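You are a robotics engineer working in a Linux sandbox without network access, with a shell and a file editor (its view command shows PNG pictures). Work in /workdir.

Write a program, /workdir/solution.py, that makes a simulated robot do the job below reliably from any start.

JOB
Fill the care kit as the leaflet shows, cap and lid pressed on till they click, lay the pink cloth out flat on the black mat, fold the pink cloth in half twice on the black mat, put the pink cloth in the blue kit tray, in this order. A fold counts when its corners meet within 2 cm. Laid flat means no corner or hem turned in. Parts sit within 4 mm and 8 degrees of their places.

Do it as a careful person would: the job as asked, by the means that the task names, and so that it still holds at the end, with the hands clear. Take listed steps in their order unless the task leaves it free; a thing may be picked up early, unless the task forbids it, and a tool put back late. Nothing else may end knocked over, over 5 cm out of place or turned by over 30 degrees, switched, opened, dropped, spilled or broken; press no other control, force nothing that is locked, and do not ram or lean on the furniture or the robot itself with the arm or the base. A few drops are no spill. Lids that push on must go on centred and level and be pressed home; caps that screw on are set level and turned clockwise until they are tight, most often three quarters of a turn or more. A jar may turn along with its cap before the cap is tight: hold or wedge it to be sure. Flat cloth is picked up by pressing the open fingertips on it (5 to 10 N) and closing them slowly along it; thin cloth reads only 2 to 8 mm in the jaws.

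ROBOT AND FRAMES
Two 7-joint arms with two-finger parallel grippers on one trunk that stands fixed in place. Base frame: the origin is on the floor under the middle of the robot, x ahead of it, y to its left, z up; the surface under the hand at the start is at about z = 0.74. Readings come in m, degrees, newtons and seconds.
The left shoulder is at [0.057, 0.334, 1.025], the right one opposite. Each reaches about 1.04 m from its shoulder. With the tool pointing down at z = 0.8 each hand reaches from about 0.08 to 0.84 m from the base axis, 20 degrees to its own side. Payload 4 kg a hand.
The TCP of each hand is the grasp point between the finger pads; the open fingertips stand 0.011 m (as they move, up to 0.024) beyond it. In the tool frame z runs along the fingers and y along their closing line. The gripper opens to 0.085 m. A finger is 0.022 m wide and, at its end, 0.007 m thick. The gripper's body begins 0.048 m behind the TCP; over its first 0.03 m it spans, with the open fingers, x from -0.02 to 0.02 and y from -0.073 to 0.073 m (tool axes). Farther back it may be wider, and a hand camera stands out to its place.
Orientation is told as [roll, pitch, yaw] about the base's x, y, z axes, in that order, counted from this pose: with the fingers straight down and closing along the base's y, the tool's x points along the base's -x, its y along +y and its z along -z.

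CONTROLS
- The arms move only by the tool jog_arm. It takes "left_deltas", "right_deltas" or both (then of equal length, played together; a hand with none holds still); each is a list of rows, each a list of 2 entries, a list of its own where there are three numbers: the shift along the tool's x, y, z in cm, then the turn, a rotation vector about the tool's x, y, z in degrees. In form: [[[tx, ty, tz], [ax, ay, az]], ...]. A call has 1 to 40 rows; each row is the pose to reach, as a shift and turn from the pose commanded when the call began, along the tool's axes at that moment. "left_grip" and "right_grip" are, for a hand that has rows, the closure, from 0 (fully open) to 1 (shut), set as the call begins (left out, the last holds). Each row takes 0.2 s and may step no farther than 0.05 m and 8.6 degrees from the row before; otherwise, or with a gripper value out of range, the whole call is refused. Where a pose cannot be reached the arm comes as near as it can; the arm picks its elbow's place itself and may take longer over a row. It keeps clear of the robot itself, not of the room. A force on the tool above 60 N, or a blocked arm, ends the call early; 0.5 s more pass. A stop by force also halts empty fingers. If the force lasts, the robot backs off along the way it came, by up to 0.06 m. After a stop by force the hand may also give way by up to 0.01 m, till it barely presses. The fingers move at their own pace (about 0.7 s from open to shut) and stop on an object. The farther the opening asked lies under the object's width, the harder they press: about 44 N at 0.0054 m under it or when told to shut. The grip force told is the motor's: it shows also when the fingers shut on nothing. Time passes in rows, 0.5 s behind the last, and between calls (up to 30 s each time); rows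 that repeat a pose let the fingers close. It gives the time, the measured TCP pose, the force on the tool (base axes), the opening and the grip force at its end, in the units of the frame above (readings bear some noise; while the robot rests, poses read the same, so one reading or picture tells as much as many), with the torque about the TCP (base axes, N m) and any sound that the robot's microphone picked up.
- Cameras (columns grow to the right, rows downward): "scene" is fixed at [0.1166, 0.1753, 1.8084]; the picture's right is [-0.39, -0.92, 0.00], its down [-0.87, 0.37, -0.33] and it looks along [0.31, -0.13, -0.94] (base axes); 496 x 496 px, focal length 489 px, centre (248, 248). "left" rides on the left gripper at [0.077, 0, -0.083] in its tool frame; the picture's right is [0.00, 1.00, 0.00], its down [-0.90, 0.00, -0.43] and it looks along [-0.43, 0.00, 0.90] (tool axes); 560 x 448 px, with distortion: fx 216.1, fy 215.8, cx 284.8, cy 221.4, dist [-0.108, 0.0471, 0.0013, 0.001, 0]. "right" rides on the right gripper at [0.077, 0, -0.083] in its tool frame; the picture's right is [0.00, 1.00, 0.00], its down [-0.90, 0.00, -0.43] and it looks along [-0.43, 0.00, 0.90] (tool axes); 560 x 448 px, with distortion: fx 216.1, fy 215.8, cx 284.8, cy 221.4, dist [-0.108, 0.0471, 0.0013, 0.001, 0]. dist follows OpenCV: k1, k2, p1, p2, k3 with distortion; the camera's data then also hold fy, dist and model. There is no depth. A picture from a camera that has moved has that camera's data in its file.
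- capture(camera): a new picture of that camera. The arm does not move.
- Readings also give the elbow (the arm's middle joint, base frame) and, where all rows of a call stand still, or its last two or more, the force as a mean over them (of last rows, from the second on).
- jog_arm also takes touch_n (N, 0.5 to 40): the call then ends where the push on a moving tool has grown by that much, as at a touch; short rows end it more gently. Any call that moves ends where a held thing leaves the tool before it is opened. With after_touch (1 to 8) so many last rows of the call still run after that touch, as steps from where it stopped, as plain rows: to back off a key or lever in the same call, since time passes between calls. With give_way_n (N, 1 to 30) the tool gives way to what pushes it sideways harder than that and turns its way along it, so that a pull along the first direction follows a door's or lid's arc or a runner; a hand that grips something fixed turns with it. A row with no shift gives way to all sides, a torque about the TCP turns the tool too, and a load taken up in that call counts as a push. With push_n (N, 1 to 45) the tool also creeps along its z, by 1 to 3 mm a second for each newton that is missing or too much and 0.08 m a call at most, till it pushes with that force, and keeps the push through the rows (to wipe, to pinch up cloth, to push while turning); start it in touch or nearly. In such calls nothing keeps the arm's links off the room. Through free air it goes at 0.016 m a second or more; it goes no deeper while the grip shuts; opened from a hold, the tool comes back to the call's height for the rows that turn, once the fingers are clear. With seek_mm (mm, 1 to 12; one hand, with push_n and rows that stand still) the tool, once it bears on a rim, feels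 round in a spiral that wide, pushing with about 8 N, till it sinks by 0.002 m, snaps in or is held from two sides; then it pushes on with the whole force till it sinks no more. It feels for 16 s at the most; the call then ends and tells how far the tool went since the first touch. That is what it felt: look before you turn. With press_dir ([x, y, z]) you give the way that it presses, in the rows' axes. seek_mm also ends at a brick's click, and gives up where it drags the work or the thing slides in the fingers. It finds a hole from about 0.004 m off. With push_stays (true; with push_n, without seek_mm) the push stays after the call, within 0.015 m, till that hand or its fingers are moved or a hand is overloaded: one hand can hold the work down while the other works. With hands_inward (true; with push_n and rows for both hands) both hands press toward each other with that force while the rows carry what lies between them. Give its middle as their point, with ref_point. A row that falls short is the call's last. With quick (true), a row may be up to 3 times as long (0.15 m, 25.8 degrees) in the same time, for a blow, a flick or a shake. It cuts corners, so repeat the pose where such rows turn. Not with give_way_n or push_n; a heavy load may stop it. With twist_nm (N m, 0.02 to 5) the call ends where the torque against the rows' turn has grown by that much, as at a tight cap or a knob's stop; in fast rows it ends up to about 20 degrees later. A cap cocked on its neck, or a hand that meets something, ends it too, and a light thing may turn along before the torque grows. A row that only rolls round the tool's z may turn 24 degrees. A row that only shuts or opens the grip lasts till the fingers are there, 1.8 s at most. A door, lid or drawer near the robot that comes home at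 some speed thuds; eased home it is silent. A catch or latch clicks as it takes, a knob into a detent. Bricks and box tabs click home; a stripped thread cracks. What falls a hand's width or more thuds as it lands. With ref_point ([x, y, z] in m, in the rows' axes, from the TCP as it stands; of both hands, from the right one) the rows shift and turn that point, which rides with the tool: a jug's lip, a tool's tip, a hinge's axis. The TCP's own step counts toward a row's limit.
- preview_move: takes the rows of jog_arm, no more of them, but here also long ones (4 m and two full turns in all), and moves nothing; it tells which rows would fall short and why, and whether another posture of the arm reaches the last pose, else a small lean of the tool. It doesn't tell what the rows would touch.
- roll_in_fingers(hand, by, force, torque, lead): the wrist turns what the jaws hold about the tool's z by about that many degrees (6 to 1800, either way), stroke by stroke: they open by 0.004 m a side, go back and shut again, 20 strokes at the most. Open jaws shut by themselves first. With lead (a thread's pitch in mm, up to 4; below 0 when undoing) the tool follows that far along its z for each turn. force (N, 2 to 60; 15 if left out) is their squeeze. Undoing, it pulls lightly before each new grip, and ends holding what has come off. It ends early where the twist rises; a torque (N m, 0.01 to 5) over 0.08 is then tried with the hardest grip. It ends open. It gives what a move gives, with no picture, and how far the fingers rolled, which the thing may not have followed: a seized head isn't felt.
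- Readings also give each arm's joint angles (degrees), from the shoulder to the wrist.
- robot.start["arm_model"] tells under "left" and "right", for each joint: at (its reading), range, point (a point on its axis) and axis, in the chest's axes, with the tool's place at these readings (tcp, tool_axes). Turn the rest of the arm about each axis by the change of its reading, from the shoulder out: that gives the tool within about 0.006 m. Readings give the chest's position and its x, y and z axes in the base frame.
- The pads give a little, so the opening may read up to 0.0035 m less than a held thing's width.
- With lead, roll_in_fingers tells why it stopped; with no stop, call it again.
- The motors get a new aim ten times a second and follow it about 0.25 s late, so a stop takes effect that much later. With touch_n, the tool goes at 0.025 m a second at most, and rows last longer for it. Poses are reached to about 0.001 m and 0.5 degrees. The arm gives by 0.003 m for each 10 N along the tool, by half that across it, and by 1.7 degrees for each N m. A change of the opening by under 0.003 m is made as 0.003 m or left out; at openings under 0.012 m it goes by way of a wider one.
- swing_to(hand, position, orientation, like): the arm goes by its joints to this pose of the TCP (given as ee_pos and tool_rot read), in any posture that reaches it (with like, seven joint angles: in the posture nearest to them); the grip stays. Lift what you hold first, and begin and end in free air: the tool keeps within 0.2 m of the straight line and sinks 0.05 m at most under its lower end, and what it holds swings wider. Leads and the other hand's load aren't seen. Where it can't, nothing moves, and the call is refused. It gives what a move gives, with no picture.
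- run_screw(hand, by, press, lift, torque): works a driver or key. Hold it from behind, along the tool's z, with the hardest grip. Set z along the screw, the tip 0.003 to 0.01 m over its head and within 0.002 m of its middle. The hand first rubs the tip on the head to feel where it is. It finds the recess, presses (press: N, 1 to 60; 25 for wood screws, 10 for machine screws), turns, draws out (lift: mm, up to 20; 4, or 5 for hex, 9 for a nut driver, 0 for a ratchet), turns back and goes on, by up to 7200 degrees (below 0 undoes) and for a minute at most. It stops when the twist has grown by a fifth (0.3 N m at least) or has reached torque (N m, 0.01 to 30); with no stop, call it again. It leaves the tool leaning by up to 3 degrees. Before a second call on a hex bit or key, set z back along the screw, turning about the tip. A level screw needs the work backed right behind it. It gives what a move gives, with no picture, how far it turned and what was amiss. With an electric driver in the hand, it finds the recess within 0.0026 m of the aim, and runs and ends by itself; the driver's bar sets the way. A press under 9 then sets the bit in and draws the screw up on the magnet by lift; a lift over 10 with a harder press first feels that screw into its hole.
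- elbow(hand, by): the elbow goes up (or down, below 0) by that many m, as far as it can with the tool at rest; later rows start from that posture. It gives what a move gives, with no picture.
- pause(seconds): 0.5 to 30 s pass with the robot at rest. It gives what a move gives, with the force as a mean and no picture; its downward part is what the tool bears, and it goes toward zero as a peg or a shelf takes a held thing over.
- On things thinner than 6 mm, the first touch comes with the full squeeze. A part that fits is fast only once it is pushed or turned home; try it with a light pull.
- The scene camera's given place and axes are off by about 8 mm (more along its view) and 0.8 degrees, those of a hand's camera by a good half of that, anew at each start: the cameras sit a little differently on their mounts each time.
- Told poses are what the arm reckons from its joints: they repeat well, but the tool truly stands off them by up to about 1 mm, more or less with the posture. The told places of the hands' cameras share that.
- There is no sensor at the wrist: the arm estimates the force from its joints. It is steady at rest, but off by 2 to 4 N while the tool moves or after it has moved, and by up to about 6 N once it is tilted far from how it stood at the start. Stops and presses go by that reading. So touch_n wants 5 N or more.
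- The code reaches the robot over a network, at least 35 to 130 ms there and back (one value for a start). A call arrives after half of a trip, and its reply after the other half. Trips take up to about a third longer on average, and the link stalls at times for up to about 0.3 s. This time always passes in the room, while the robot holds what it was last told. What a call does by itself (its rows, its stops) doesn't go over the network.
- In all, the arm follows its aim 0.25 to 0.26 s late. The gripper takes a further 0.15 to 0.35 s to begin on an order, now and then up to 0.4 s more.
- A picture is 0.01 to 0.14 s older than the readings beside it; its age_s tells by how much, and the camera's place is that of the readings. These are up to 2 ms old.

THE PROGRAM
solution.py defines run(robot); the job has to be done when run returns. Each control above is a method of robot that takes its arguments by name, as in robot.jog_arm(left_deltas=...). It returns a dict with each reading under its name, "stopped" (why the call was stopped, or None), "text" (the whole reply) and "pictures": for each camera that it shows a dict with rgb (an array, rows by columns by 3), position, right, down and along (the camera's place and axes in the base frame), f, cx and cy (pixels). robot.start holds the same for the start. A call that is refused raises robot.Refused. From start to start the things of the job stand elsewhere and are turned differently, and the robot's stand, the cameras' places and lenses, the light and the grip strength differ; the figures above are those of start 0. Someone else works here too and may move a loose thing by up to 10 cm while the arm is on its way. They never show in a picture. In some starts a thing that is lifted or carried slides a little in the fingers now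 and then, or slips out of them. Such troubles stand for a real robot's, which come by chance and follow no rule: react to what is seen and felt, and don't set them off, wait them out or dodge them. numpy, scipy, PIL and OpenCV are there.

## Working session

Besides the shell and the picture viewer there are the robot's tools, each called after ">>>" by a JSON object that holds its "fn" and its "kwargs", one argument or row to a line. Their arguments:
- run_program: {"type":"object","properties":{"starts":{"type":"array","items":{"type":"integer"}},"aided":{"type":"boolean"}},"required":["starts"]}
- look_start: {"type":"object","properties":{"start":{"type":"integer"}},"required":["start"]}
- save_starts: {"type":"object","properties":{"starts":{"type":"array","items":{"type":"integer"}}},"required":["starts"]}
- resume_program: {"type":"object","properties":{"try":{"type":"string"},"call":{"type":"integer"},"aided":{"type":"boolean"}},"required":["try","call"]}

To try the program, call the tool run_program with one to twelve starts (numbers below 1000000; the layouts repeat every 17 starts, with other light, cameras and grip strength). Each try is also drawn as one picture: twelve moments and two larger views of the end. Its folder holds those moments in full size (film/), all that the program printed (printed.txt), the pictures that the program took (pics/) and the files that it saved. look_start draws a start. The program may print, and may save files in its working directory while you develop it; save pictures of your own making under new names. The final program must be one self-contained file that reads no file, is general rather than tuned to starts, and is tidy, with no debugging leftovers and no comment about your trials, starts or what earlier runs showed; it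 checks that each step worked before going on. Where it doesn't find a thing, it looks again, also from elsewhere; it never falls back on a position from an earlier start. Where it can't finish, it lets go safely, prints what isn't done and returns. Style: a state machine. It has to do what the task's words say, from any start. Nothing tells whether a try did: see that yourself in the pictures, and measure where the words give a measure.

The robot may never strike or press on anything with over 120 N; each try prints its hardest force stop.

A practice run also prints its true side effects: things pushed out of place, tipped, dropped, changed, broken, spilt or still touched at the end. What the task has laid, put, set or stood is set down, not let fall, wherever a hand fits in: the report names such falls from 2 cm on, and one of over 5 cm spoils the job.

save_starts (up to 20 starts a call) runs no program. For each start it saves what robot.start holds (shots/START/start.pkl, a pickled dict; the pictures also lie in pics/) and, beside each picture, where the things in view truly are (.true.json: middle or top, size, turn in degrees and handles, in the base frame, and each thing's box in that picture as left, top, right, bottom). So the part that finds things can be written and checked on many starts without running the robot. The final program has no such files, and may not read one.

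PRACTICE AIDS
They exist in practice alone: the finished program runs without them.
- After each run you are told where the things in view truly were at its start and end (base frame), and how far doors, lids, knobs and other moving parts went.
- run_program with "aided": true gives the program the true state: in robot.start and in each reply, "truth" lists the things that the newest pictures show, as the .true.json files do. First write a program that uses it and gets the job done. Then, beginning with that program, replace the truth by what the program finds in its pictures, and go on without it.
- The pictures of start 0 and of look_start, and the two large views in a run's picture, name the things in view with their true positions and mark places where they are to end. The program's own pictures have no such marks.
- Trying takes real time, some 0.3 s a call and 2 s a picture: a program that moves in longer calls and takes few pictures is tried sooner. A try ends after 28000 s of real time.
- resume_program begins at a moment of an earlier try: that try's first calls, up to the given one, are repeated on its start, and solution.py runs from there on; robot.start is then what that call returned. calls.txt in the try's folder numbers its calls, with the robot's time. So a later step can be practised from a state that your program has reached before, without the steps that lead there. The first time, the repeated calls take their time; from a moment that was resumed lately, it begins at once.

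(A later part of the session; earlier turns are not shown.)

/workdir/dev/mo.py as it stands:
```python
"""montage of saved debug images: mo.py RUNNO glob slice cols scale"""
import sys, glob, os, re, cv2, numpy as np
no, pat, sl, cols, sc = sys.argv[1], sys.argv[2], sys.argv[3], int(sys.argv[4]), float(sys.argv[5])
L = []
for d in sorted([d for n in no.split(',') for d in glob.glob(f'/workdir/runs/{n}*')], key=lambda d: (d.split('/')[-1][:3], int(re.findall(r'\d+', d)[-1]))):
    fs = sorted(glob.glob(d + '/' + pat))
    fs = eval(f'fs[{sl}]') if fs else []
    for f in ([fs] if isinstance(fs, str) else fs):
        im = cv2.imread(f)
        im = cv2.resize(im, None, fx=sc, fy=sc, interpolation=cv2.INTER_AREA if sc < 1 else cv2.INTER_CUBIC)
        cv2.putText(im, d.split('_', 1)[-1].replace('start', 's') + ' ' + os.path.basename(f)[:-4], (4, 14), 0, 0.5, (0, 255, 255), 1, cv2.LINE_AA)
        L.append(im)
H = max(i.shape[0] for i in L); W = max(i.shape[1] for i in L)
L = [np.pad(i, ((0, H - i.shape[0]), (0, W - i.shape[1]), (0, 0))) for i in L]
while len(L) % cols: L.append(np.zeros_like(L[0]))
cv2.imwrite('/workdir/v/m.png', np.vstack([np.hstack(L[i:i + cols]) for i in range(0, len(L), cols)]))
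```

>>> {"fn": "run_program", "kwargs": {
  "starts": [1,2,3,5,6,7,8,10,11,12],
  "aided": true
}}

```text
start 1: the program ran to its end; ended at 362 s after 165 calls; force stops 0; side effects: none; picture: runs/051_start1/film.png
truly, at the start (base frame, m): blue mist bottle middle [0.64, -0.586, 0.784], turned -158.0 degrees; red dust blower middle [0.722, -0.47, 0.784], turned 14.0 degrees; silver polish tin middle [0.545, -0.452, 0.755], turned -79.0 degrees; brown dropper bottle middle [0.488, -0.604, 0.774], turned -97.0 degrees; green swab tube middle [0.77, -0.336, 0.773], turned 16.0 degrees; yellow port brush middle [0.413, -0.551, 0.77], turned 40.0 degrees; orange pump cap middle [0.761, -0.394, 0.754], turned -22.0 degrees; purple tin lid middle [0.464, -0.476, 0.745], turned 54.0 degrees; pink cloth middle [0.831, 0.167, 0.76], its own corners [[0.852, 0.05, 0.764], [0.859, 0.173, 0.743], [0.851, 0.292, 0.741], [0.747, 0.095, 0.741]], 32% lying open; black mat top [0.582, 0.08, 0.74], turned -90.0 degrees; kit case top [0.622, -0.26, 0.744], turned -90.0 degrees; black loudspeaker middle [0.555, -0.861, 0.756], turned -90.0 degrees; copper backed screen middle [0.597, -0.775, 0.754], turned -90.0 degrees; wide parts rest middle [0.597, -0.725, 0.746], turned -90.0 degrees; pocketed middle frame middle [0.597, -0.675, 0.756], turned -90.0 degrees; blue kit tray middle [0.575, -0.26, 0.752], turned -90.0 degrees
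truly, at the end (base frame, m): blue mist bottle middle [0.64, -0.586, 0.784], turned -158.0 degrees; red dust blower middle [0.722, -0.47, 0.784], turned 14.0 degrees; silver polish tin middle [0.545, -0.452, 0.755], turned -79.0 degrees; brown dropper bottle middle [0.488, -0.604, 0.774], turned -97.0 degrees; green swab tube middle [0.77, -0.336, 0.773], turned 16.0 degrees; yellow port brush middle [0.413, -0.551, 0.77], turned 40.0 degrees; orange pump cap middle [0.761, -0.394, 0.754], turned -22.0 degrees; purple tin lid middle [0.464, -0.476, 0.745], turned 54.0 degrees; pink cloth middle [0.624, -0.268, 0.748], its own corners [[0.694, -0.227, 0.751], [0.716, -0.208, 0.745], [0.707, -0.207, 0.745], [0.684, -0.202, 0.746]], 28% lying open; black mat top [0.582, 0.08, 0.74], turned -90.0 degrees; kit case top [0.622, -0.26, 0.744], turned -90.0 degrees; blue kit tray middle [0.575, -0.26, 0.752], turned -90.0 degrees; care kit leaflet middle [0.917, -0.226, 0.873], turned -86.0 degrees
8/55 72 P2.1/2.1 4/55 74 P1.7/1.7 4/40 85 P2.1/2.1 4/25 97 P2.1/2.1 8/55 51 51 gap36 P3.6 8/25 26 26 all31 P2.7 25 all33

start 2: the program ran to its end; ended at 343 s after 147 calls; force stops 0; side effects: none; picture: runs/051_start2/film.png
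truly, at the start (base frame, m): blue mist bottle middle [0.28, -0.267, 0.784], turned -163.0 degrees; red dust blower middle [0.71, -0.289, 0.784], turned 144.0 degrees; silver polish tin middle [0.548, -0.338, 0.755], turned -1.0 degrees; brown dropper bottle middle [0.396, -0.37, 0.774], turned 179.0 degrees; green swab tube middle [0.798, -0.334, 0.773], turned 42.0 degrees; yellow port brush middle [0.572, -0.26, 0.77], turned -81.0 degrees; orange pump cap middle [0.325, -0.25, 0.754], turned 180.0 degrees; purple tin lid middle [0.44, -0.256, 0.745], turned -171.0 degrees; pink cloth middle [0.828, 0.313, 0.758], its own corners [[0.852, 0.198, 0.759], [0.85, 0.307, 0.741], [0.872, 0.452, 0.741], [0.739, 0.273, 0.741]], 33% lying open; black mat top [0.482, 0.23, 0.74], turned -90.0 degrees; kit case top [0.522, -0.11, 0.744], turned -90.0 degrees; blue kit tray middle [0.475, -0.11, 0.752], turned -90.0 degrees; pocketed middle frame middle [0.497, -0.525, 0.756], turned -90.0 degrees; care kit leaflet middle [0.796, -0.019, 0.873], turned -93.0 degrees; wide parts rest middle [0.497, -0.575, 0.746], turned -90.0 degrees
truly, at the end (base frame, m): blue mist bottle middle [0.28, -0.267, 0.784], turned -163.0 degrees; red dust blower middle [0.71, -0.289, 0.784], turned 144.0 degrees; silver polish tin middle [0.548, -0.338, 0.755], turned -1.0 degrees; brown dropper bottle middle [0.396, -0.37, 0.774], turned 179.0 degrees; green swab tube middle [0.798, -0.334, 0.773], turned 42.0 degrees; yellow port brush middle [0.572, -0.26, 0.77], turned -81.0 degrees; orange pump cap middle [0.325, -0.25, 0.754], turned 180.0 degrees; purple tin lid middle [0.44, -0.256, 0.745], turned -171.0 degrees; pink cloth middle [0.456, 0.21, 0.741], its own corners [[0.324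, 0.052, 0.741], [0.293, 0.34, 0.741], [0.587, 0.371, 0.741], [0.616, 0.084, 0.745]], 99% lying open; black mat top [0.482, 0.23, 0.74], turned -90.0 degrees; kit case top [0.522, -0.11, 0.744], turned -90.0 degrees; pocketed middle frame middle [0.497, -0.525, 0.756], turned -90.0 degrees; wide parts rest middle [0.497, -0.575, 0.746], turned -90.0 degrees; copper backed screen middle [0.497, -0.625, 0.754], turned -90.0 degrees; blue kit tray middle [0.475, -0.11, 0.752], turned -90.0 degrees; black loudspeaker middle [0.455, -0.711, 0.756], turned -90.0 degrees
33 S 73 P2.3/2.1 8/40 82 P2.1/2.1 4/40 90 P2.1/1.6 8/40 90 P2.1/2.3 8/40 92 P2.1/2.1 4/40 96 P1.6/2.1 4/25 97

start 3: the program ran to its end; ended at 351 s after 157 calls; force stops 0; side effects: none; picture: runs/051_start3/film.png
truly, at the start (base frame, m): blue mist bottle middle [0.835, -0.209, 0.784], turned 68.0 degrees; red dust blower middle [0.511, -0.242, 0.784], turned 96.0 degrees; silver polish tin middle [0.466, -0.376, 0.755], turned 104.0 degrees; brown dropper bottle middle [0.673, -0.3, 0.774], turned -28.0 degrees; green swab tube middle [0.73, -0.399, 0.773], turned 77.0 degrees; yellow port brush middle [0.748, -0.28, 0.77], turned -160.0 degrees; orange pump cap middle [0.724, -0.223, 0.754], turned -98.0 degrees; purple tin lid middle [0.425, -0.245, 0.745], turned 171.0 degrees; pink cloth middle [0.874, 0.356, 0.759], its own corners [[0.921, 0.249, 0.772], [0.9, 0.357, 0.741], [0.894, 0.495, 0.741], [0.794, 0.322, 0.741]], 32% lying open; black mat top [0.582, 0.28, 0.74], turned -90.0 degrees; kit case top [0.622, -0.06, 0.744], turned -90.0 degrees; blue kit tray middle [0.575, -0.06, 0.752], turned -90.0 degrees; pocketed middle frame middle [0.597, -0.475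, 0.756], turned -90.0 degrees; wide parts rest middle [0.597, -0.525, 0.746], turned -90.0 degrees
truly, at the end (base frame, m): blue mist bottle middle [0.835, -0.209, 0.784], turned 68.0 degrees; red dust blower middle [0.511, -0.242, 0.784], turned 96.0 degrees; silver polish tin middle [0.466, -0.376, 0.755], turned 104.0 degrees; brown dropper bottle middle [0.673, -0.3, 0.774], turned -28.0 degrees; green swab tube middle [0.73, -0.399, 0.773], turned 77.0 degrees; yellow port brush middle [0.748, -0.28, 0.77], turned -160.0 degrees; orange pump cap middle [0.724, -0.223, 0.754], turned -98.0 degrees; purple tin lid middle [0.425, -0.245, 0.745], turned 171.0 degrees; pink cloth middle [0.576, 0.261, 0.742], its own corners [[0.729, 0.14, 0.744], [0.465, 0.129, 0.741], [0.416, 0.397, 0.745], [0.706, 0.393, 0.743]], 96% lying open; black mat top [0.582, 0.28, 0.74], turned -90.0 degrees; kit case top [0.622, -0.06, 0.744], turned -90.0 degrees; pocketed middle frame middle [0.597, -0.475, 0.756], turned -90.0 degrees; wide parts rest middle [0.597, -0.525, 0.746], turned -90.0 degrees; copper backed screen middle [0.597, -0.575, 0.754], turned -90.0 degrees; black loudspeaker middle [0.555, -0.661, 0.756], turned -90.0 degrees
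31 S 43 S 72 P2.0/2.0 8/25 89 P2.0/1.5 4/40 96 P2.7/2.0 93 P2.0/2.0 96 P2.0/2.0 8/40 95

start 5: the program ran to its end; ended at 333 s after 154 calls; force stops 0; side effects: none; picture: runs/051_start5/film.png
truly, at the start (base frame, m): blue mist bottle middle [0.727, -0.454, 0.784], turned -19.0 degrees; red dust blower middle [0.468, -0.354, 0.784], turned -44.0 degrees; silver polish tin middle [0.542, -0.328, 0.755], turned -11.0 degrees; brown dropper bottle middle [0.399, -0.375, 0.774], turned -124.0 degrees; green swab tube middle [0.391, -0.247, 0.773], turned 63.0 degrees; yellow port brush middle [0.618, -0.354, 0.77], turned 141.0 degrees; orange pump cap middle [0.694, -0.357, 0.754], turned 152.0 degrees; purple tin lid middle [0.505, -0.423, 0.745], turned -92.0 degrees; pink cloth middle [0.906, 0.298, 0.762], its own corners [[0.977, 0.191, 0.763], [0.917, 0.277, 0.741], [0.922, 0.397, 0.746], [0.844, 0.214, 0.741]], 29% lying open; black mat top [0.582, 0.18, 0.74], turned -90.0 degrees; kit case top [0.622, -0.16, 0.744], turned -90.0 degrees; blue kit tray middle [0.575, -0.16, 0.752], turned -90.0 degrees; care kit leaflet middle [0.902, -0.095, 0.873], turned -93.0 degrees
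truly, at the end (base frame, m): blue mist bottle middle [0.727, -0.454, 0.784], turned -19.0 degrees; red dust blower middle [0.468, -0.354, 0.784], turned -44.0 degrees; silver polish tin middle [0.542, -0.328, 0.755], turned -11.0 degrees; brown dropper bottle middle [0.399, -0.375, 0.774], turned -124.0 degrees; green swab tube middle [0.391, -0.247, 0.773], turned 63.0 degrees; yellow port brush middle [0.618, -0.354, 0.77], turned 141.0 degrees; orange pump cap middle [0.694, -0.357, 0.754], turned 152.0 degrees; purple tin lid middle [0.505, -0.423, 0.745], turned -92.0 degrees; pink cloth middle [0.571, 0.155, 0.742], its own corners [[0.448, -0.009, 0.741], [0.409, 0.281, 0.741], [0.686, 0.311, 0.741], [0.717, 0.052, 0.756]], 91% lying open; black mat top [0.582, 0.18, 0.74], turned -90.0 degrees; kit case top [0.622, -0.16, 0.744], turned -90.0 degrees; pocketed middle frame middle [0.597, -0.575, 0.756], turned -90.0 degrees; blue kit tray middle [0.575, -0.16, 0.752], turned -90.0 degrees; care kit leaflet middle [0.902, -0.095, 0.873], turned -93.0 degrees; wide parts rest middle [0.597, -0.625, 0.746], turned -90.0 degrees; copper backed screen middle [0.597, -0.675, 0.754], turned -90.0 degrees
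29 S S 68 P1.9/1.9 4/25 78 P1.9/1.6 4/25 71 S 70 P1.9/1.9 90 P1.9/2.9

start 6: the program ran to its end; ended at 348 s after 163 calls; force stops 0; side effects: none; picture: runs/051_start6/film.png
truly, at the start (base frame, m): blue mist bottle middle [0.586, -0.287, 0.784], turned 28.0 degrees; red dust blower middle [0.652, -0.44, 0.784], turned -96.0 degrees; silver polish tin middle [0.735, -0.428, 0.755], turned 74.0 degrees; brown dropper bottle middle [0.643, -0.256, 0.774], turned -45.0 degrees; green swab tube middle [0.421, -0.387, 0.773], turned 37.0 degrees; yellow port brush middle [0.515, -0.356, 0.77], turned 163.0 degrees; orange pump cap middle [0.465, -0.431, 0.754], turned -83.0 degrees; purple tin lid middle [0.457, -0.255, 0.745], turned 7.0 degrees; pink cloth middle [0.96, 0.333, 0.761], its own corners [[1.028, 0.234, 0.753], [0.98, 0.332, 0.74], [0.984, 0.478, 0.742], [0.868, 0.281, 0.741]], 32% lying open; black mat top [0.582, 0.23, 0.74], turned -90.0 degrees; kit case top [0.622, -0.11, 0.744], turned -90.0 degrees; pocketed middle frame middle [0.597, -0.525, 0.756], turned -90.0 degrees; blue kit tray middle [0.575, -0.11, 0.752], turned -90.0 degrees; wide parts rest middle [0.597, -0.575, 0.746], turned -90.0 degrees; copper backed screen middle [0.597, -0.625, 0.754], turned -90.0 degrees; care kit leaflet middle [0.884, -0.18, 0.873], turned -93.0 degrees
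truly, at the end (base frame, m): blue mist bottle middle [0.586, -0.287, 0.784], turned 28.0 degrees; red dust blower middle [0.652, -0.44, 0.784], turned -96.0 degrees; silver polish tin middle [0.735, -0.428, 0.755], turned 74.0 degrees; brown dropper bottle middle [0.643, -0.256, 0.774], turned -45.0 degrees; green swab tube middle [0.421, -0.387, 0.773], turned 37.0 degrees; yellow port brush middle [0.515, -0.356, 0.77], turned 163.0 degrees; orange pump cap middle [0.465, -0.431, 0.754], turned -83.0 degrees; purple tin lid middle [0.457, -0.255, 0.745], turned 7.0 degrees; pink cloth middle [0.563, 0.214, 0.741], its own corners [[0.703, 0.068, 0.757], [0.713, 0.35, 0.752], [0.423, 0.369, 0.741], [0.413, 0.077, 0.752]], 99% lying open; black mat top [0.582, 0.23, 0.74], turned -90.0 degrees; kit case top [0.622, -0.11, 0.744], turned -90.0 degrees; pocketed middle frame middle [0.597, -0.525, 0.756], turned -90.0 degrees; wide parts rest middle [0.597, -0.575, 0.746], turned -90.0 degrees; copper backed screen middle [0.597, -0.625, 0.754], turned -90.0 degrees; blue kit tray middle [0.575, -0.11, 0.752], turned -90.0 degrees
32 S P1.9/2.3 8/25 93 P1.5/1.9 8/25 83 P1.9/1.9 69 P1.9/1.9 94 P1.9/1.9 4/40 97

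start 7: the program ran to its end; ended at 357 s after 183 calls; force stops 0; side effects: none; picture: runs/051_start7/film.png
truly, at the start (base frame, m): blue mist bottle middle [0.324, -0.234, 0.784], turned 68.0 degrees; red dust blower middle [0.413, -0.37, 0.784], turned -85.0 degrees; silver polish tin middle [0.631, -0.389, 0.755], turned -41.0 degrees; brown dropper bottle middle [0.426, -0.211, 0.774], turned -167.0 degrees; green swab tube middle [0.523, -0.308, 0.773], turned 111.0 degrees; yellow port brush middle [0.483, -0.362, 0.77], turned 118.0 degrees; orange pump cap middle [0.473, -0.301, 0.754], turned 45.0 degrees; purple tin lid middle [0.547, -0.244, 0.745], turned 81.0 degrees; pink cloth middle [0.862, 0.345, 0.761], its own corners [[0.897, 0.233, 0.752], [0.886, 0.343, 0.741], [0.912, 0.476, 0.741], [0.768, 0.304, 0.741]], 31% lying open; black mat top [0.482, 0.28, 0.74], turned -90.0 degrees; kit case top [0.522, -0.06, 0.744], turned -90.0 degrees; blue kit tray middle [0.475, -0.06, 0.752], turned -90.0 degrees; pocketed middle frame middle [0.497, -0.475, 0.756], turned -90.0 degrees; care kit leaflet middle [0.788, -0.079, 0.873], turned -89.0 degrees; wide parts rest middle [0.497, -0.525, 0.746], turned -90.0 degrees; copper backed screen middle [0.497, -0.575, 0.754], turned -90.0 degrees
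truly, at the end (base frame, m): blue mist bottle middle [0.324, -0.234, 0.784], turned 68.0 degrees; red dust blower middle [0.413, -0.37, 0.784], turned -85.0 degrees; silver polish tin middle [0.631, -0.389, 0.755], turned -41.0 degrees; brown dropper bottle middle [0.426, -0.211, 0.774], turned -167.0 degrees; green swab tube middle [0.523, -0.308, 0.773], turned 111.0 degrees; yellow port brush middle [0.483, -0.362, 0.77], turned 118.0 degrees; orange pump cap middle [0.473, -0.301, 0.754], turned 45.0 degrees; purple tin lid middle [0.547, -0.244, 0.745], turned 81.0 degrees; pink cloth middle [0.517, -0.055, 0.749], its own corners [[0.559, -0.012, 0.754], [0.57, 0.016, 0.748], [0.589, 0.017, 0.745], [0.586, 0.022, 0.746]], 26% lying open; black mat top [0.482, 0.28, 0.74], turned -90.0 degrees; kit case top [0.522, -0.06, 0.744], turned -90.0 degrees; blue kit tray middle [0.475, -0.06, 0.752], turned -90.0 degrees; pocketed middle frame middle [0.497, -0.475, 0.756], turned -90.0 degrees; wide parts rest middle [0.497, -0.525, 0.746], turned -90.0 degrees; copper backed screen middle [0.497, -0.575, 0.754], turned -90.0 degrees; care kit leaflet middle [0.788, -0.079, 0.873], turned -89.0 degrees
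31 S P2.1/2.1 4/25 94 P2.1/1.5 92 P2.5/2.1 97 P2.1/2.1 8/40 47 47 gap28 P2.5 8/40 24 24 all69 P2.5 24 all44

start 8: the program ran to its end; ended at 359 s after 147 calls; force stops 0; side effects: none; picture: runs/051_start8/film.png
truly, at the start (base frame, m): blue mist bottle middle [0.402, -0.414, 0.784], turned -170.0 degrees; red dust blower middle [0.828, -0.475, 0.784], turned -179.0 degrees; silver polish tin middle [0.51, -0.429, 0.755], turned 70.0 degrees; brown dropper bottle middle [0.593, -0.489, 0.774], turned 94.0 degrees; green swab tube middle [0.481, -0.512, 0.773], turned 101.0 degrees; yellow port brush middle [0.425, -0.539, 0.77], turned 131.0 degrees; orange pump cap middle [0.721, -0.572, 0.754], turned -76.0 degrees; purple tin lid middle [0.675, -0.474, 0.745], turned -156.0 degrees; pink cloth middle [0.903, 0.204, 0.759], its own corners [[0.99, 0.128, 0.76], [0.929, 0.209, 0.743], [0.917, 0.306, 0.762], [0.836, 0.125, 0.741]], 28% lying open; black mat top [0.582, 0.08, 0.74], turned -90.0 degrees; kit case top [0.622, -0.26, 0.744], turned -90.0 degrees; blue kit tray middle [0.575, -0.26, 0.752], turned -90.0 degrees; pocketed middle frame middle [0.597, -0.675, 0.756], turned -90.0 degrees
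truly, at the end (base frame, m): blue mist bottle middle [0.402, -0.414, 0.784], turned -170.0 degrees; red dust blower middle [0.828, -0.475, 0.784], turned -179.0 degrees; silver polish tin middle [0.51, -0.429, 0.755], turned 70.0 degrees; brown dropper bottle middle [0.593, -0.489, 0.774], turned 94.0 degrees; green swab tube middle [0.481, -0.512, 0.773], turned 101.0 degrees; yellow port brush middle [0.425, -0.539, 0.77], turned 131.0 degrees; orange pump cap middle [0.721, -0.572, 0.754], turned -76.0 degrees; purple tin lid middle [0.675, -0.474, 0.745], turned -156.0 degrees; pink cloth middle [0.553, 0.059, 0.744], its own corners [[0.682, -0.082, 0.741], [0.416, -0.006, 0.761], [0.412, 0.199, 0.747], [0.702, 0.169, 0.741]], 86% lying open; black mat top [0.582, 0.08, 0.74], turned -90.0 degrees; kit case top [0.622, -0.26, 0.744], turned -90.0 degrees; blue kit tray middle [0.575, -0.26, 0.752], turned -90.0 degrees
26 S 68 P2.0/2.0 8/55 91 P2.4/2.8 8/55 86 P2.0/2.0 8/55 84 P1.6/1.6 8/40 81 P1.6/1.6 4/25 76 P2.0/2.0 8/25 86

start 10: the program ran to its end; ended at 422 s after 193 calls; force stops 0; side effects: none; picture: runs/051_start10/film.png
truly, at the start (base frame, m): blue mist bottle middle [0.547, -0.444, 0.784], turned 53.0 degrees; red dust blower middle [0.597, -0.54, 0.784], turned 103.0 degrees; silver polish tin middle [0.37, -0.381, 0.755], turned 77.0 degrees; brown dropper bottle middle [0.44, -0.344, 0.774], turned -90.0 degrees; green swab tube middle [0.519, -0.361, 0.773], turned 179.0 degrees; yellow port brush middle [0.394, -0.519, 0.77], turned -75.0 degrees; orange pump cap middle [0.426, -0.392, 0.754], turned 166.0 degrees; purple tin lid middle [0.459, -0.462, 0.745], turned 105.0 degrees; pink cloth middle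 [0.722, 0.238, 0.76], its own corners [[0.793, 0.149, 0.759], [0.749, 0.243, 0.742], [0.746, 0.331, 0.741], [0.647, 0.175, 0.741]], 27% lying open; black mat top [0.482, 0.13, 0.74], turned -90.0 degrees; kit case top [0.522, -0.21, 0.744], turned -90.0 degrees; pocketed middle frame middle [0.497, -0.625, 0.756], turned -90.0 degrees; wide parts rest middle [0.497, -0.675, 0.746], turned -90.0 degrees; copper backed screen middle [0.497, -0.725, 0.754], turned -90.0 degrees; care kit leaflet middle [0.782, -0.197, 0.873], turned -85.0 degrees; blue kit tray middle [0.475, -0.21, 0.752], turned -90.0 degrees
truly, at the end (base frame, m): blue mist bottle middle [0.547, -0.444, 0.784], turned 53.0 degrees; red dust blower middle [0.597, -0.54, 0.784], turned 103.0 degrees; silver polish tin middle [0.37, -0.381, 0.755], turned 77.0 degrees; brown dropper bottle middle [0.44, -0.344, 0.774], turned -90.0 degrees; green swab tube middle [0.519, -0.361, 0.773], turned 179.0 degrees; yellow port brush middle [0.394, -0.519, 0.77], turned -75.0 degrees; orange pump cap middle [0.426, -0.392, 0.754], turned 166.0 degrees; purple tin lid middle [0.459, -0.462, 0.745], turned 105.0 degrees; pink cloth middle [0.522, -0.192, 0.752], its own corners [[0.59, -0.095, 0.768], [0.603, -0.134, 0.753], [0.6, -0.129, 0.747], [0.566, -0.284, 0.745]], 29% lying open; black mat top [0.482, 0.13, 0.74], turned -90.0 degrees; kit case top [0.522, -0.21, 0.744], turned -90.0 degrees; blue kit tray middle [0.475, -0.21, 0.752], turned -90.0 degrees; care kit leaflet middle [0.782, -0.197, 0.873], turned -85.0 degrees; pocketed middle frame middle [0.497, -0.625, 0.756], turned -90.0 degrees; wide parts rest middle [0.497, -0.675, 0.746], turned -90.0 degrees; copper backed screen middle [0.497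, -0.725, 0.754], turned -90.0 degrees
5 97 P2.0/2.5 4/55 96 P1.5/2.0 4/40 93 P2.0/10.7 4/25 99 P2.0/1.5 8/40 49 49 gap15 P2.0 8/55 30 30 all206 P2.0 28 all192

start 11: the program ran to its end; ended at 408 s after 195 calls; force stops 0; side effects: none; picture: runs/051_start11/film.png
truly, at the start (base frame, m): blue mist bottle middle [0.368, -0.262, 0.784], turned -133.0 degrees; red dust blower middle [0.824, -0.315, 0.784], turned 137.0 degrees; silver polish tin middle [0.478, -0.391, 0.755], turned -115.0 degrees; brown dropper bottle middle [0.466, -0.25, 0.774], turned -156.0 degrees; green swab tube middle [0.539, -0.226, 0.773], turned 137.0 degrees; yellow port brush middle [0.374, -0.356, 0.77], turned 154.0 degrees; orange pump cap middle [0.637, -0.395, 0.754], turned 55.0 degrees; purple tin lid middle [0.616, -0.251, 0.745], turned -87.0 degrees; pink cloth middle [0.857, 0.332, 0.757], its own corners [[0.944, 0.227, 0.744], [0.908, 0.349, 0.743], [0.921, 0.439, 0.741], [0.73, 0.319, 0.741]], 37% lying open; black mat top [0.532, 0.28, 0.74], turned -90.0 degrees; kit case top [0.572, -0.06, 0.744], turned -90.0 degrees; blue kit tray middle [0.525, -0.06, 0.752], turned -90.0 degrees; care kit leaflet middle [0.862, 0.058, 0.873], turned -82.0 degrees
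truly, at the end (base frame, m): blue mist bottle middle [0.368, -0.262, 0.784], turned -133.0 degrees; red dust blower middle [0.824, -0.315, 0.784], turned 137.0 degrees; silver polish tin middle [0.478, -0.391, 0.755], turned -115.0 degrees; brown dropper bottle middle [0.466, -0.25, 0.774], turned -156.0 degrees; green swab tube middle [0.539, -0.226, 0.773], turned 137.0 degrees; yellow port brush middle [0.374, -0.356, 0.77], turned 154.0 degrees; orange pump cap middle [0.637, -0.395, 0.754], turned 55.0 degrees; purple tin lid middle [0.616, -0.251, 0.745], turned -87.0 degrees; pink cloth middle [0.577, -0.048, 0.748], its own corners [[0.591, 0.028, 0.748], [0.59, 0.022, 0.747], [0.633, 0.022, 0.746], [0.635, 0.009, 0.745]], 24% lying open; black mat top [0.532, 0.28, 0.74], turned -90.0 degrees; kit case top [0.572, -0.06, 0.744], turned -90.0 degrees; blue kit tray middle [0.525, -0.06, 0.752], turned -90.0 degrees; pocketed middle frame middle [0.547, -0.475, 0.756], turned -90.0 degrees; wide parts rest middle [0.547, -0.525, 0.746], turned -90.0 degrees; copper backed screen middle [0.547, -0.575, 0.754], turned -90.0 degrees; care kit leaflet middle [0.862, 0.058, 0.873], turned -82.0 degrees
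/40 95 P2.1/2.1 4/25 97 P2.1/2.1 8/25 93 P2.1/2.3 4/25 98 P2.1/1.6 8/25 43 43 gap34 P4.4 8/55 22 22 all44 P12.5 21 all48

start 12: the program ran to its end; ended at 351 s after 155 calls; force stops 0; side effects: none; picture: runs/051_start12/film.png
truly, at the start (base frame, m): blue mist bottle middle [0.566, -0.272, 0.784], turned -126.0 degrees; red dust blower middle [0.46, -0.328, 0.784], turned 35.0 degrees; silver polish tin middle [0.444, -0.408, 0.755], turned 92.0 degrees; brown dropper bottle middle [0.299, -0.151, 0.774], turned -7.0 degrees; green swab tube middle [0.317, -0.41, 0.773], turned -74.0 degrees; yellow port brush middle [0.734, -0.315, 0.77], turned -111.0 degrees; orange pump cap middle [0.662, -0.205, 0.754], turned -152.0 degrees; purple tin lid middle [0.599, -0.349, 0.745], turned -19.0 degrees; pink cloth middle [0.851, 0.3, 0.76], its own corners [[0.894, 0.207, 0.777], [0.865, 0.294, 0.741], [0.86, 0.417, 0.741], [0.784, 0.211, 0.741]], 31% lying open; black mat top [0.482, 0.23, 0.74], turned -90.0 degrees; kit case top [0.522, -0.11, 0.744], turned -90.0 degrees; blue kit tray middle [0.475, -0.11, 0.752], turned -90.0 degrees; care kit leaflet middle [0.809, -0.058, 0.873], turned -93.0 degrees; pocketed middle frame middle [0.497, -0.525, 0.756], turned -90.0 degrees
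truly, at the end (base frame, m): blue mist bottle middle [0.566, -0.272, 0.784], turned -126.0 degrees; red dust blower middle [0.46, -0.328, 0.784], turned 35.0 degrees; silver polish tin middle [0.444, -0.408, 0.755], turned 92.0 degrees; brown dropper bottle middle [0.299, -0.151, 0.774], turned -7.0 degrees; green swab tube middle [0.317, -0.41, 0.773], turned -74.0 degrees; yellow port brush middle [0.734, -0.315, 0.77], turned -111.0 degrees; orange pump cap middle [0.662, -0.205, 0.754], turned -152.0 degrees; purple tin lid middle [0.599, -0.349, 0.745], turned -19.0 degrees; pink cloth middle [0.514, 0.206, 0.744], its own corners [[0.582, 0.095, 0.742], [0.433, 0.047, 0.741], [0.335, 0.305, 0.741], [0.609, 0.373, 0.756]], 80% lying open; black mat top [0.482, 0.23, 0.74], turned -90.0 degrees; kit case top [0.522, -0.11, 0.744], turned -90.0 degrees; pocketed middle frame middle [0.497, -0.525, 0.756], turned -90.0 degrees; wide parts rest middle [0.497, -0.575, 0.746], turned -90.0 degrees; copper backed screen middle [0.497, -0.625, 0.754], turned -90.0 degrees; blue kit tray middle [0.475, -0.11, 0.752], turned -90.0 degrees; black loudspeaker middle [0.455, -0.711, 0.756], turned -90.0 degrees
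31 S P2.1/2.1 8/55 94 P2.1/3.2 4/40 96 P2.1/2.1 8/25 94 P2.1/2.3 4/40 76 P2.1/2.1 8/25 84 P2.1/2.1 4/55 78
```

```bash
cd /workdir; grep -h -E "^REL" runs/051*/log.txt | sed 's/REL //; s/jaws=[^]]*\] //; s/, /,/g' | sort; grep -h -B1 Interrupted runs/051*/log.txt | grep -v cloth..\\[ | cut -c1-200 | sort | uniq -c; python3 dev/mo.py 051 'dbg*' '1:' 10 0.35
```

```text
fold_once h=8 len=25 L [-32,-2,-1] R [-31,9,11] z [6,13,7,2] a=0.43 far moved [0,0]
fold_once h=8 len=40 L [3,-9,5] R [22,10,14] z [10,15,5,1] a=0.47 far moved [-1,2]
fold_once h=8 len=40 L [5,-7,12] R [-3,3,13] z [14,14,2,1] a=0.49 far moved [-1,-4]
fold_once h=8 len=55 L [16,2,-1] R [31,6,17] z [2,18,3,1] a=0.51 far moved [10,0]
fold_twice h=8 len=25 [[18,7,0],[16,13,0],[-9,13,13]] a=0.26
fold_twice h=8 len=40 [[18,-7,7],[13,10,4],[-42,-21,31]] a=0.24
fold_twice h=8 len=55 [[-41,0,0],[-38,15,9],[0,11,13]] a=0.22
fold_twice h=8 len=55 [[7,-7,8],[-17,35,0],[-3,-171,-2]] a=0.30
spread h=4 len=25 flip=[-1,-1] gap=161 a=0.81->0.76 open=0.77 err=[55,25,42,49] z=[1,1,1,17]
spread h=4 len=25 flip=[-1,0] gap=212 a=0.96->0.97 open=0.99 err=[8,4,7,3] z=[5,1,1,1]
spread h=4 len=25 flip=[1,1] gap=175 a=0.78->0.71 open=0.73 err=[9,55,91,30] z=[1,5,1,2]
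spread h=4 len=25 flip=[1,1] gap=182 a=0.97->0.97 open=0.97 err=[12,11,33,16] z=[10,1,1,14]
spread h=4 len=25 flip=[1,1] gap=188 a=0.68->0.78 open=0.8 err=[55,39,23,32] z=[32,31,1,1]
spread h=4 len=25 flip=[1,1] gap=192 a=0.93->0.99 open=1.0 err=[4,8,6,6] z=[1,1,1,3]
spread h=4 len=25 flip=[1,1] gap=200 a=0.85->0.97 open=0.99 err=[21,5,8,5] z=[17,1,1,1]
spread h=4 len=25 flip=[1,1] gap=211 a=0.95->0.97 open=0.99 err=[17,3,25,5] z=[14,1,1,1]
spread h=4 len=25 flip=[1,1] gap=213 a=0.93->0.98 open=1.0 err=[10,8,3,4] z=[8,7,1,1]
spread h=4 len=25 flip=[1,1] gap=214 a=0.76->0.94 open=0.95 err=[6,7,38,28] z=[3,4,1,1]
spread h=4 len=40 flip=[-1,-1] gap=199 a=0.74->0.85 open=0.87 err=[16,118,17,19] z=[2,1,3,1]
spread h=4 len=40 flip=[-1,-1] gap=215 a=0.94->0.96 open=0.99 err=[9,18,5,5] z=[1,11,1,1]
spread h=4 len=40 flip=[-1,-1] gap=216 a=0.96->0.93 open=0.93 err=[18,26,27,12] z=[2,11,18,1]
spread h=4 len=40 flip=[1,0] gap=227 a=0.94->0.76 open=0.78 err=[30,102,45,26] z=[21,2,1,8]
spread h=4 len=40 flip=[1,1] gap=165 a=0.94->0.97 open=0.99 err=[15,19,4,14] z=[12,17,1,12]
spread h=4 len=40 flip=[1,1] gap=173 a=0.89->0.96 open=0.97 err=[2,34,10,3] z=[1,2,8,1]
spread h=4 len=40 flip=[1,1] gap=205 a=0.92->0.96 open=0.98 err=[15,4,39,11] z=[11,3,1,1]
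spread h=4 len=40 flip=[1,1] gap=211 a=0.82->0.90 open=0.92 err=[19,15,37,28] z=[9,9,1,1]
spread h=4 len=55 flip=[-1,-1] gap=201 a=0.97->0.96 open=0.96 err=[19,14,26,6] z=[4,8,17,1]
spread h=4 len=55 flip=[1,0] gap=200 a=0.72->0.74 open=0.75 err=[15,134,49,64] z=[5,1,1,1]
spread h=4 len=55 flip=[1,0] gap=209 a=0.84->0.78 open=0.8 err=[23,101,45,19] z=[16,2,1,1]
spread h=8 len=25 flip=[-1,-1] gap=179 a=0.93->0.83 open=0.84 err=[33,18,42,24] z=[1,5,1,1]
spread h=8 len=25 flip=[-1,-1] gap=191 a=0.97->0.93 open=0.94 err=[11,15,23,7] z=[1,11,1,1]
spread h=8 len=25 flip=[-1,0] gap=221 a=0.72->0.89 open=0.89 err=[20,7,12,30] z=[1,1,4,5]
spread h=8 len=25 flip=[1,0] gap=208 a=0.76->0.84 open=0.86 err=[29,115,18,27] z=[13,1,1,1]
spread h=8 len=25 flip=[1,1] gap=153 a=0.76->0.86 open=0.86 err=[31,22,84,15] z=[1,1,21,7]
spread h=8 len=25 flip=[1,1] gap=189 a=0.96->0.94 open=0.96 err=[5,55,9,6] z=[1,27,1,1]
spread h=8 len=25 flip=[1,1] gap=209 a=0.79->0.93 open=0.95 err=[8,21,23,2] z=[1,4,1,1]
spread h=8 len=40 flip=[-1,-1] gap=174 a=0.84->0.81 open=0.82 err=[62,14,40,40] z=[1,1,1,19]
spread h=8 len=40 flip=[-1,-1] gap=191 a=0.96->0.95 open=0.97 err=[22,11,8,5] z=[13,1,1,1]
spread h=8 len=40 flip=[-1,0] gap=211 a=0.90->0.92 open=0.93 err=[23,18,17,8] z=[13,12,1,1]
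spread h=8 len=40 flip=[-1,0] gap=214 a=0.90->0.90 open=0.92 err=[24,9,21,16] z=[13,7,1,1]
spread h=8 len=40 flip=[1,0] gap=192 a=0.73->0.82 open=0.84 err=[32,110,23,26] z=[11,2,1,1]
spread h=8 len=40 flip=[1,1] gap=181 a=0.96->0.95 open=0.96 err=[15,32,38,6] z=[4,3,1,5]
spread h=8 len=40 flip=[1,1] gap=186 a=0.80->0.97 open=0.98 err=[20,5,5,8] z=[1,2,1,1]
spread h=8 len=55 flip=[-1,0] gap=222 a=0.68->0.91 open=0.93 err=[15,18,10,35] z=[1,1,1,23]
spread h=8 len=55 flip=[1,0] gap=185 a=0.68->0.72 open=0.73 err=[23,105,104,42] z=[1,26,3,1]
spread h=8 len=55 flip=[1,1] gap=191 a=0.86->0.84 open=0.85 err=[16,19,62,35] z=[1,1,1,17]
spread h=8 len=55 flip=[1,1] gap=210 a=0.72->0.94 open=0.94 err=[9,12,23,12] z=[6,7,1,1]
spread h=8 len=55 flip=[1,1] gap=217 a=0.91->0.86 open=0.88 err=[34,33,32,14] z=[1,17,4,7]
     30 --
     31 Interrupted: the hand fell short
```

View /workdir/v/m.png

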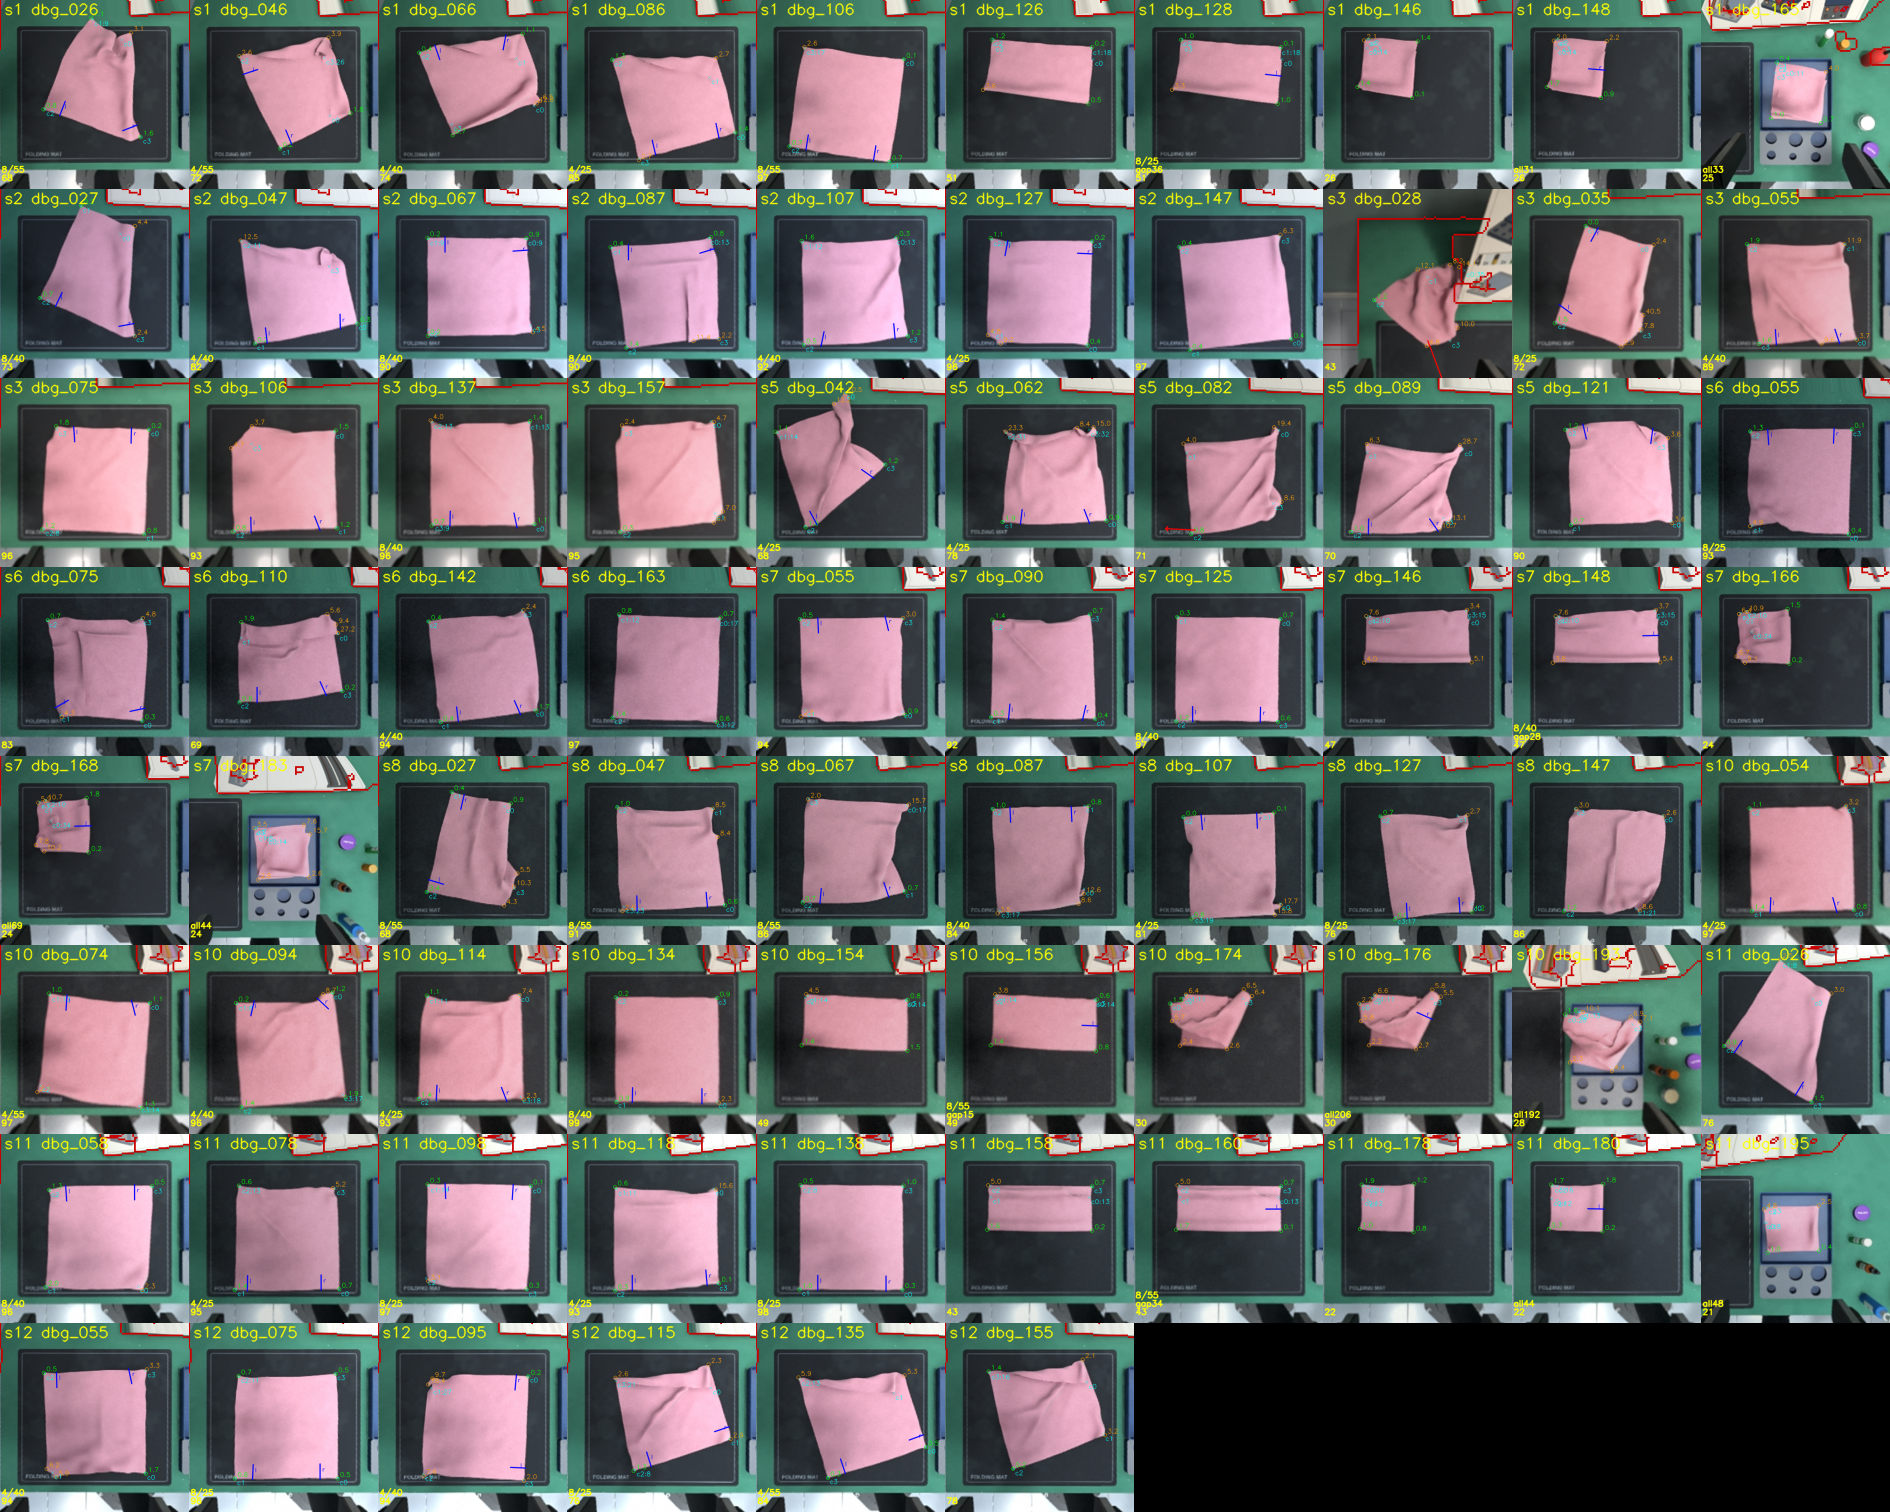

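```bash
cd /workdir && for s in 3 6 7 5; do grep -v "cloth \[" runs/051_start$s/log.txt | grep -B3 -m1 Interrupted | cut -c1-430; done; grep -h -B2 Interrupted runs/051*/log.txt | grep -o "(row [^)]*)" | sed 's/[0-9.]*//g' | sort | uniq -c;  grep -h STATE runs/051_start10/log.txt | tail -1
```

```text
  #90 t=216.9 {'left_grip': 0.65, 'right_grip': 0.65} l [668.3, 356.6, 772.9] [0.2, 0.4, -89.8] F=[1.1, -0.8, 0.0] w=30.0/0.1 r [661.3, 182.9, 772.7] [11.9, 9.4, -89.9] F=[0.9, 0.0, 0.9] w=30.0/0.1 
  #91 t=218.6 {} l [706.4, 356.2, 768.5] [0.1, 0.4, -89.8] F=[-1.1, 1.5, 0.1] w=30.0/0.1 r [695.6, 182.3, 769.1] [12.2, 9.6, -89.8] F=[0.6, -1.6, 3.0] w=30.0/0.3 right hand out of reach, approached as far as the arm can: row 5 (row 5: joint 4 at its end (1 is at the shoulder); short by 0.005 m and 0.0 degrees)
  #92 t=219.6 {} l [709.2, 356.4, 768.9] [0.2, 0.4, -89.8] F=[-0.3, -0.5, -1.1] w=30.0/0.1 r [698.3, 181.1, 768.9] [12.3, 9.8, -89.9] F=[0.6, -0.3, 3.4] w=30.0/0.7 right hand out of reach, approached as far as the arm can: row 1 (row 1: joint 4 at its end (1 is at the shoulder); short by 0.005 m and 0.0 degrees)
Interrupted: the hand fell short
  #90 t=208.4 {'left_grip': 0.65, 'right_grip': 0.65} l [666.4, 328.0, 767.8] [-0.2, -0.1, -165.0] F=[-0.6, -0.8, -0.7] w=30.0/0.0 r [664.5, 102.8, 768.3] [-3.1, 6.0, -165.0] F=[-1.2, -0.4, 0.9] w=30.0/0.1 
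  #91 t=210.2 {} l [705.4, 328.2, 768.0] [-0.2, -0.1, -165.0] F=[-1.4, -0.4, -0.8] w=30.0/0.1 r [698.8, 101.8, 767.3] [-3.3, 6.3, -165.1] F=[-0.6, -0.2, 1.1] w=30.0/0.2 right hand out of reach, approached as far as the arm can: row 5 (row 5: joint 4 at its end (1 is at the shoulder); short by 0.005 m and 0.0 degrees)
  #92 t=210.9 {} l [708.1, 328.2, 768.4] [-0.2, -0.1, -165.0] F=[-1.5, 0.2, -0.9] w=30.0/0.0 r [700.8, 101.4, 767.6] [-3.4, 6.5, -165.1] F=[-1.6, -0.2, -0.4] w=30.0/0.1 right hand out of reach, approached as far as the arm can: row 1 (row 1: joint 4 at its end (1 is at the shoulder); short by 0.006 m and 0.0 degrees)
Interrupted: the hand fell short
  #70 t=159.4 {'left_grip': 0.65, 'right_grip': 0.65} l [567.8, 373.1, 773.1] [0.1, 0.8, -90.2] F=[0.8, 0.5, 0.2] w=30.0/0.1 r [565.1, 166.0, 771.9] [-0.1, 0.4, -74.9] F=[1.2, 0.5, -0.4] w=29.6/0.1 
  #71 t=161.2 {} l [615.3, 373.5, 772.8] [0.0, 0.8, -90.2] F=[0.8, 0.7, 1.2] w=30.0/0.1 r [603.3, 164.9, 771.6] [0.1, 0.6, -74.9] F=[2.1, -0.6, -0.4] w=29.6/0.0 right hand out of reach, approached as far as the arm can: row 6 (row 6: joint 4 at its end (1 is at the shoulder); short by 0.009 m and 0.0 degrees)
  #72 t=162.2 {} l [619.7, 373.4, 773.1] [0.0, 0.8, -89.7] F=[1.9, 1.1, 1.6] w=30.0/0.1 r [607.5, 163.6, 771.9] [0.6, 0.6, -74.9] F=[0.0, -0.7, -0.1] w=29.6/0.0 right hand out of reach, approached as far as the arm can: row 2 (row 2: joint 4 at its end (1 is at the shoulder); short by 0.007 m and 1.0 degrees)
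Interrupted: the hand fell short
  #104 t=240.7 {'left_grip': 0.65, 'right_grip': 0.65} l [664.4, 258.7, 767.8] [-0.3, 0.7, -90.1] F=[-1.4, 0.1, 0.3] w=30.1/0.1 r [663.2, 82.0, 768.1] [-2.7, -3.4, 105.2] F=[-0.2, -0.9, -0.9] w=30.1/0.1 
  #105 t=242.3 {} l [704.5, 259.1, 767.6] [-0.4, 0.7, -90.0] F=[-1.2, 0.6, -1.5] w=30.1/0.1 r [694.0, 81.5, 768.5] [-3.3, -3.4, 105.2] F=[2.1, -0.9, 0.5] w=30.1/0.0 right hand out of reach, approached as far as the arm can: row 5 (row 5: joint 4 at its end (1 is at the shoulder); short by 0.009 m and 0.0 degrees)
  #106 t=243.1 {} l [706.4, 258.3, 767.4] [-0.4, 0.7, -90.1] F=[-0.9, 0.4, -1.3] w=30.1/0.1 r [695.1, 81.0, 768.1] [-3.4, -3.5, 105.2] F=[-1.1, -1.1, -0.1] w=30.1/0.0 right hand out of reach, approached as far as the arm can: row 1 (row 1: joint 4 at its end (1 is at the shoulder); short by 0.006 m and 0.0 degrees)
Interrupted: the hand fell short
     30 (row : joint  at its end ( is at the shoulder)
STATE check_stowed t=418.1 wall=1231
```

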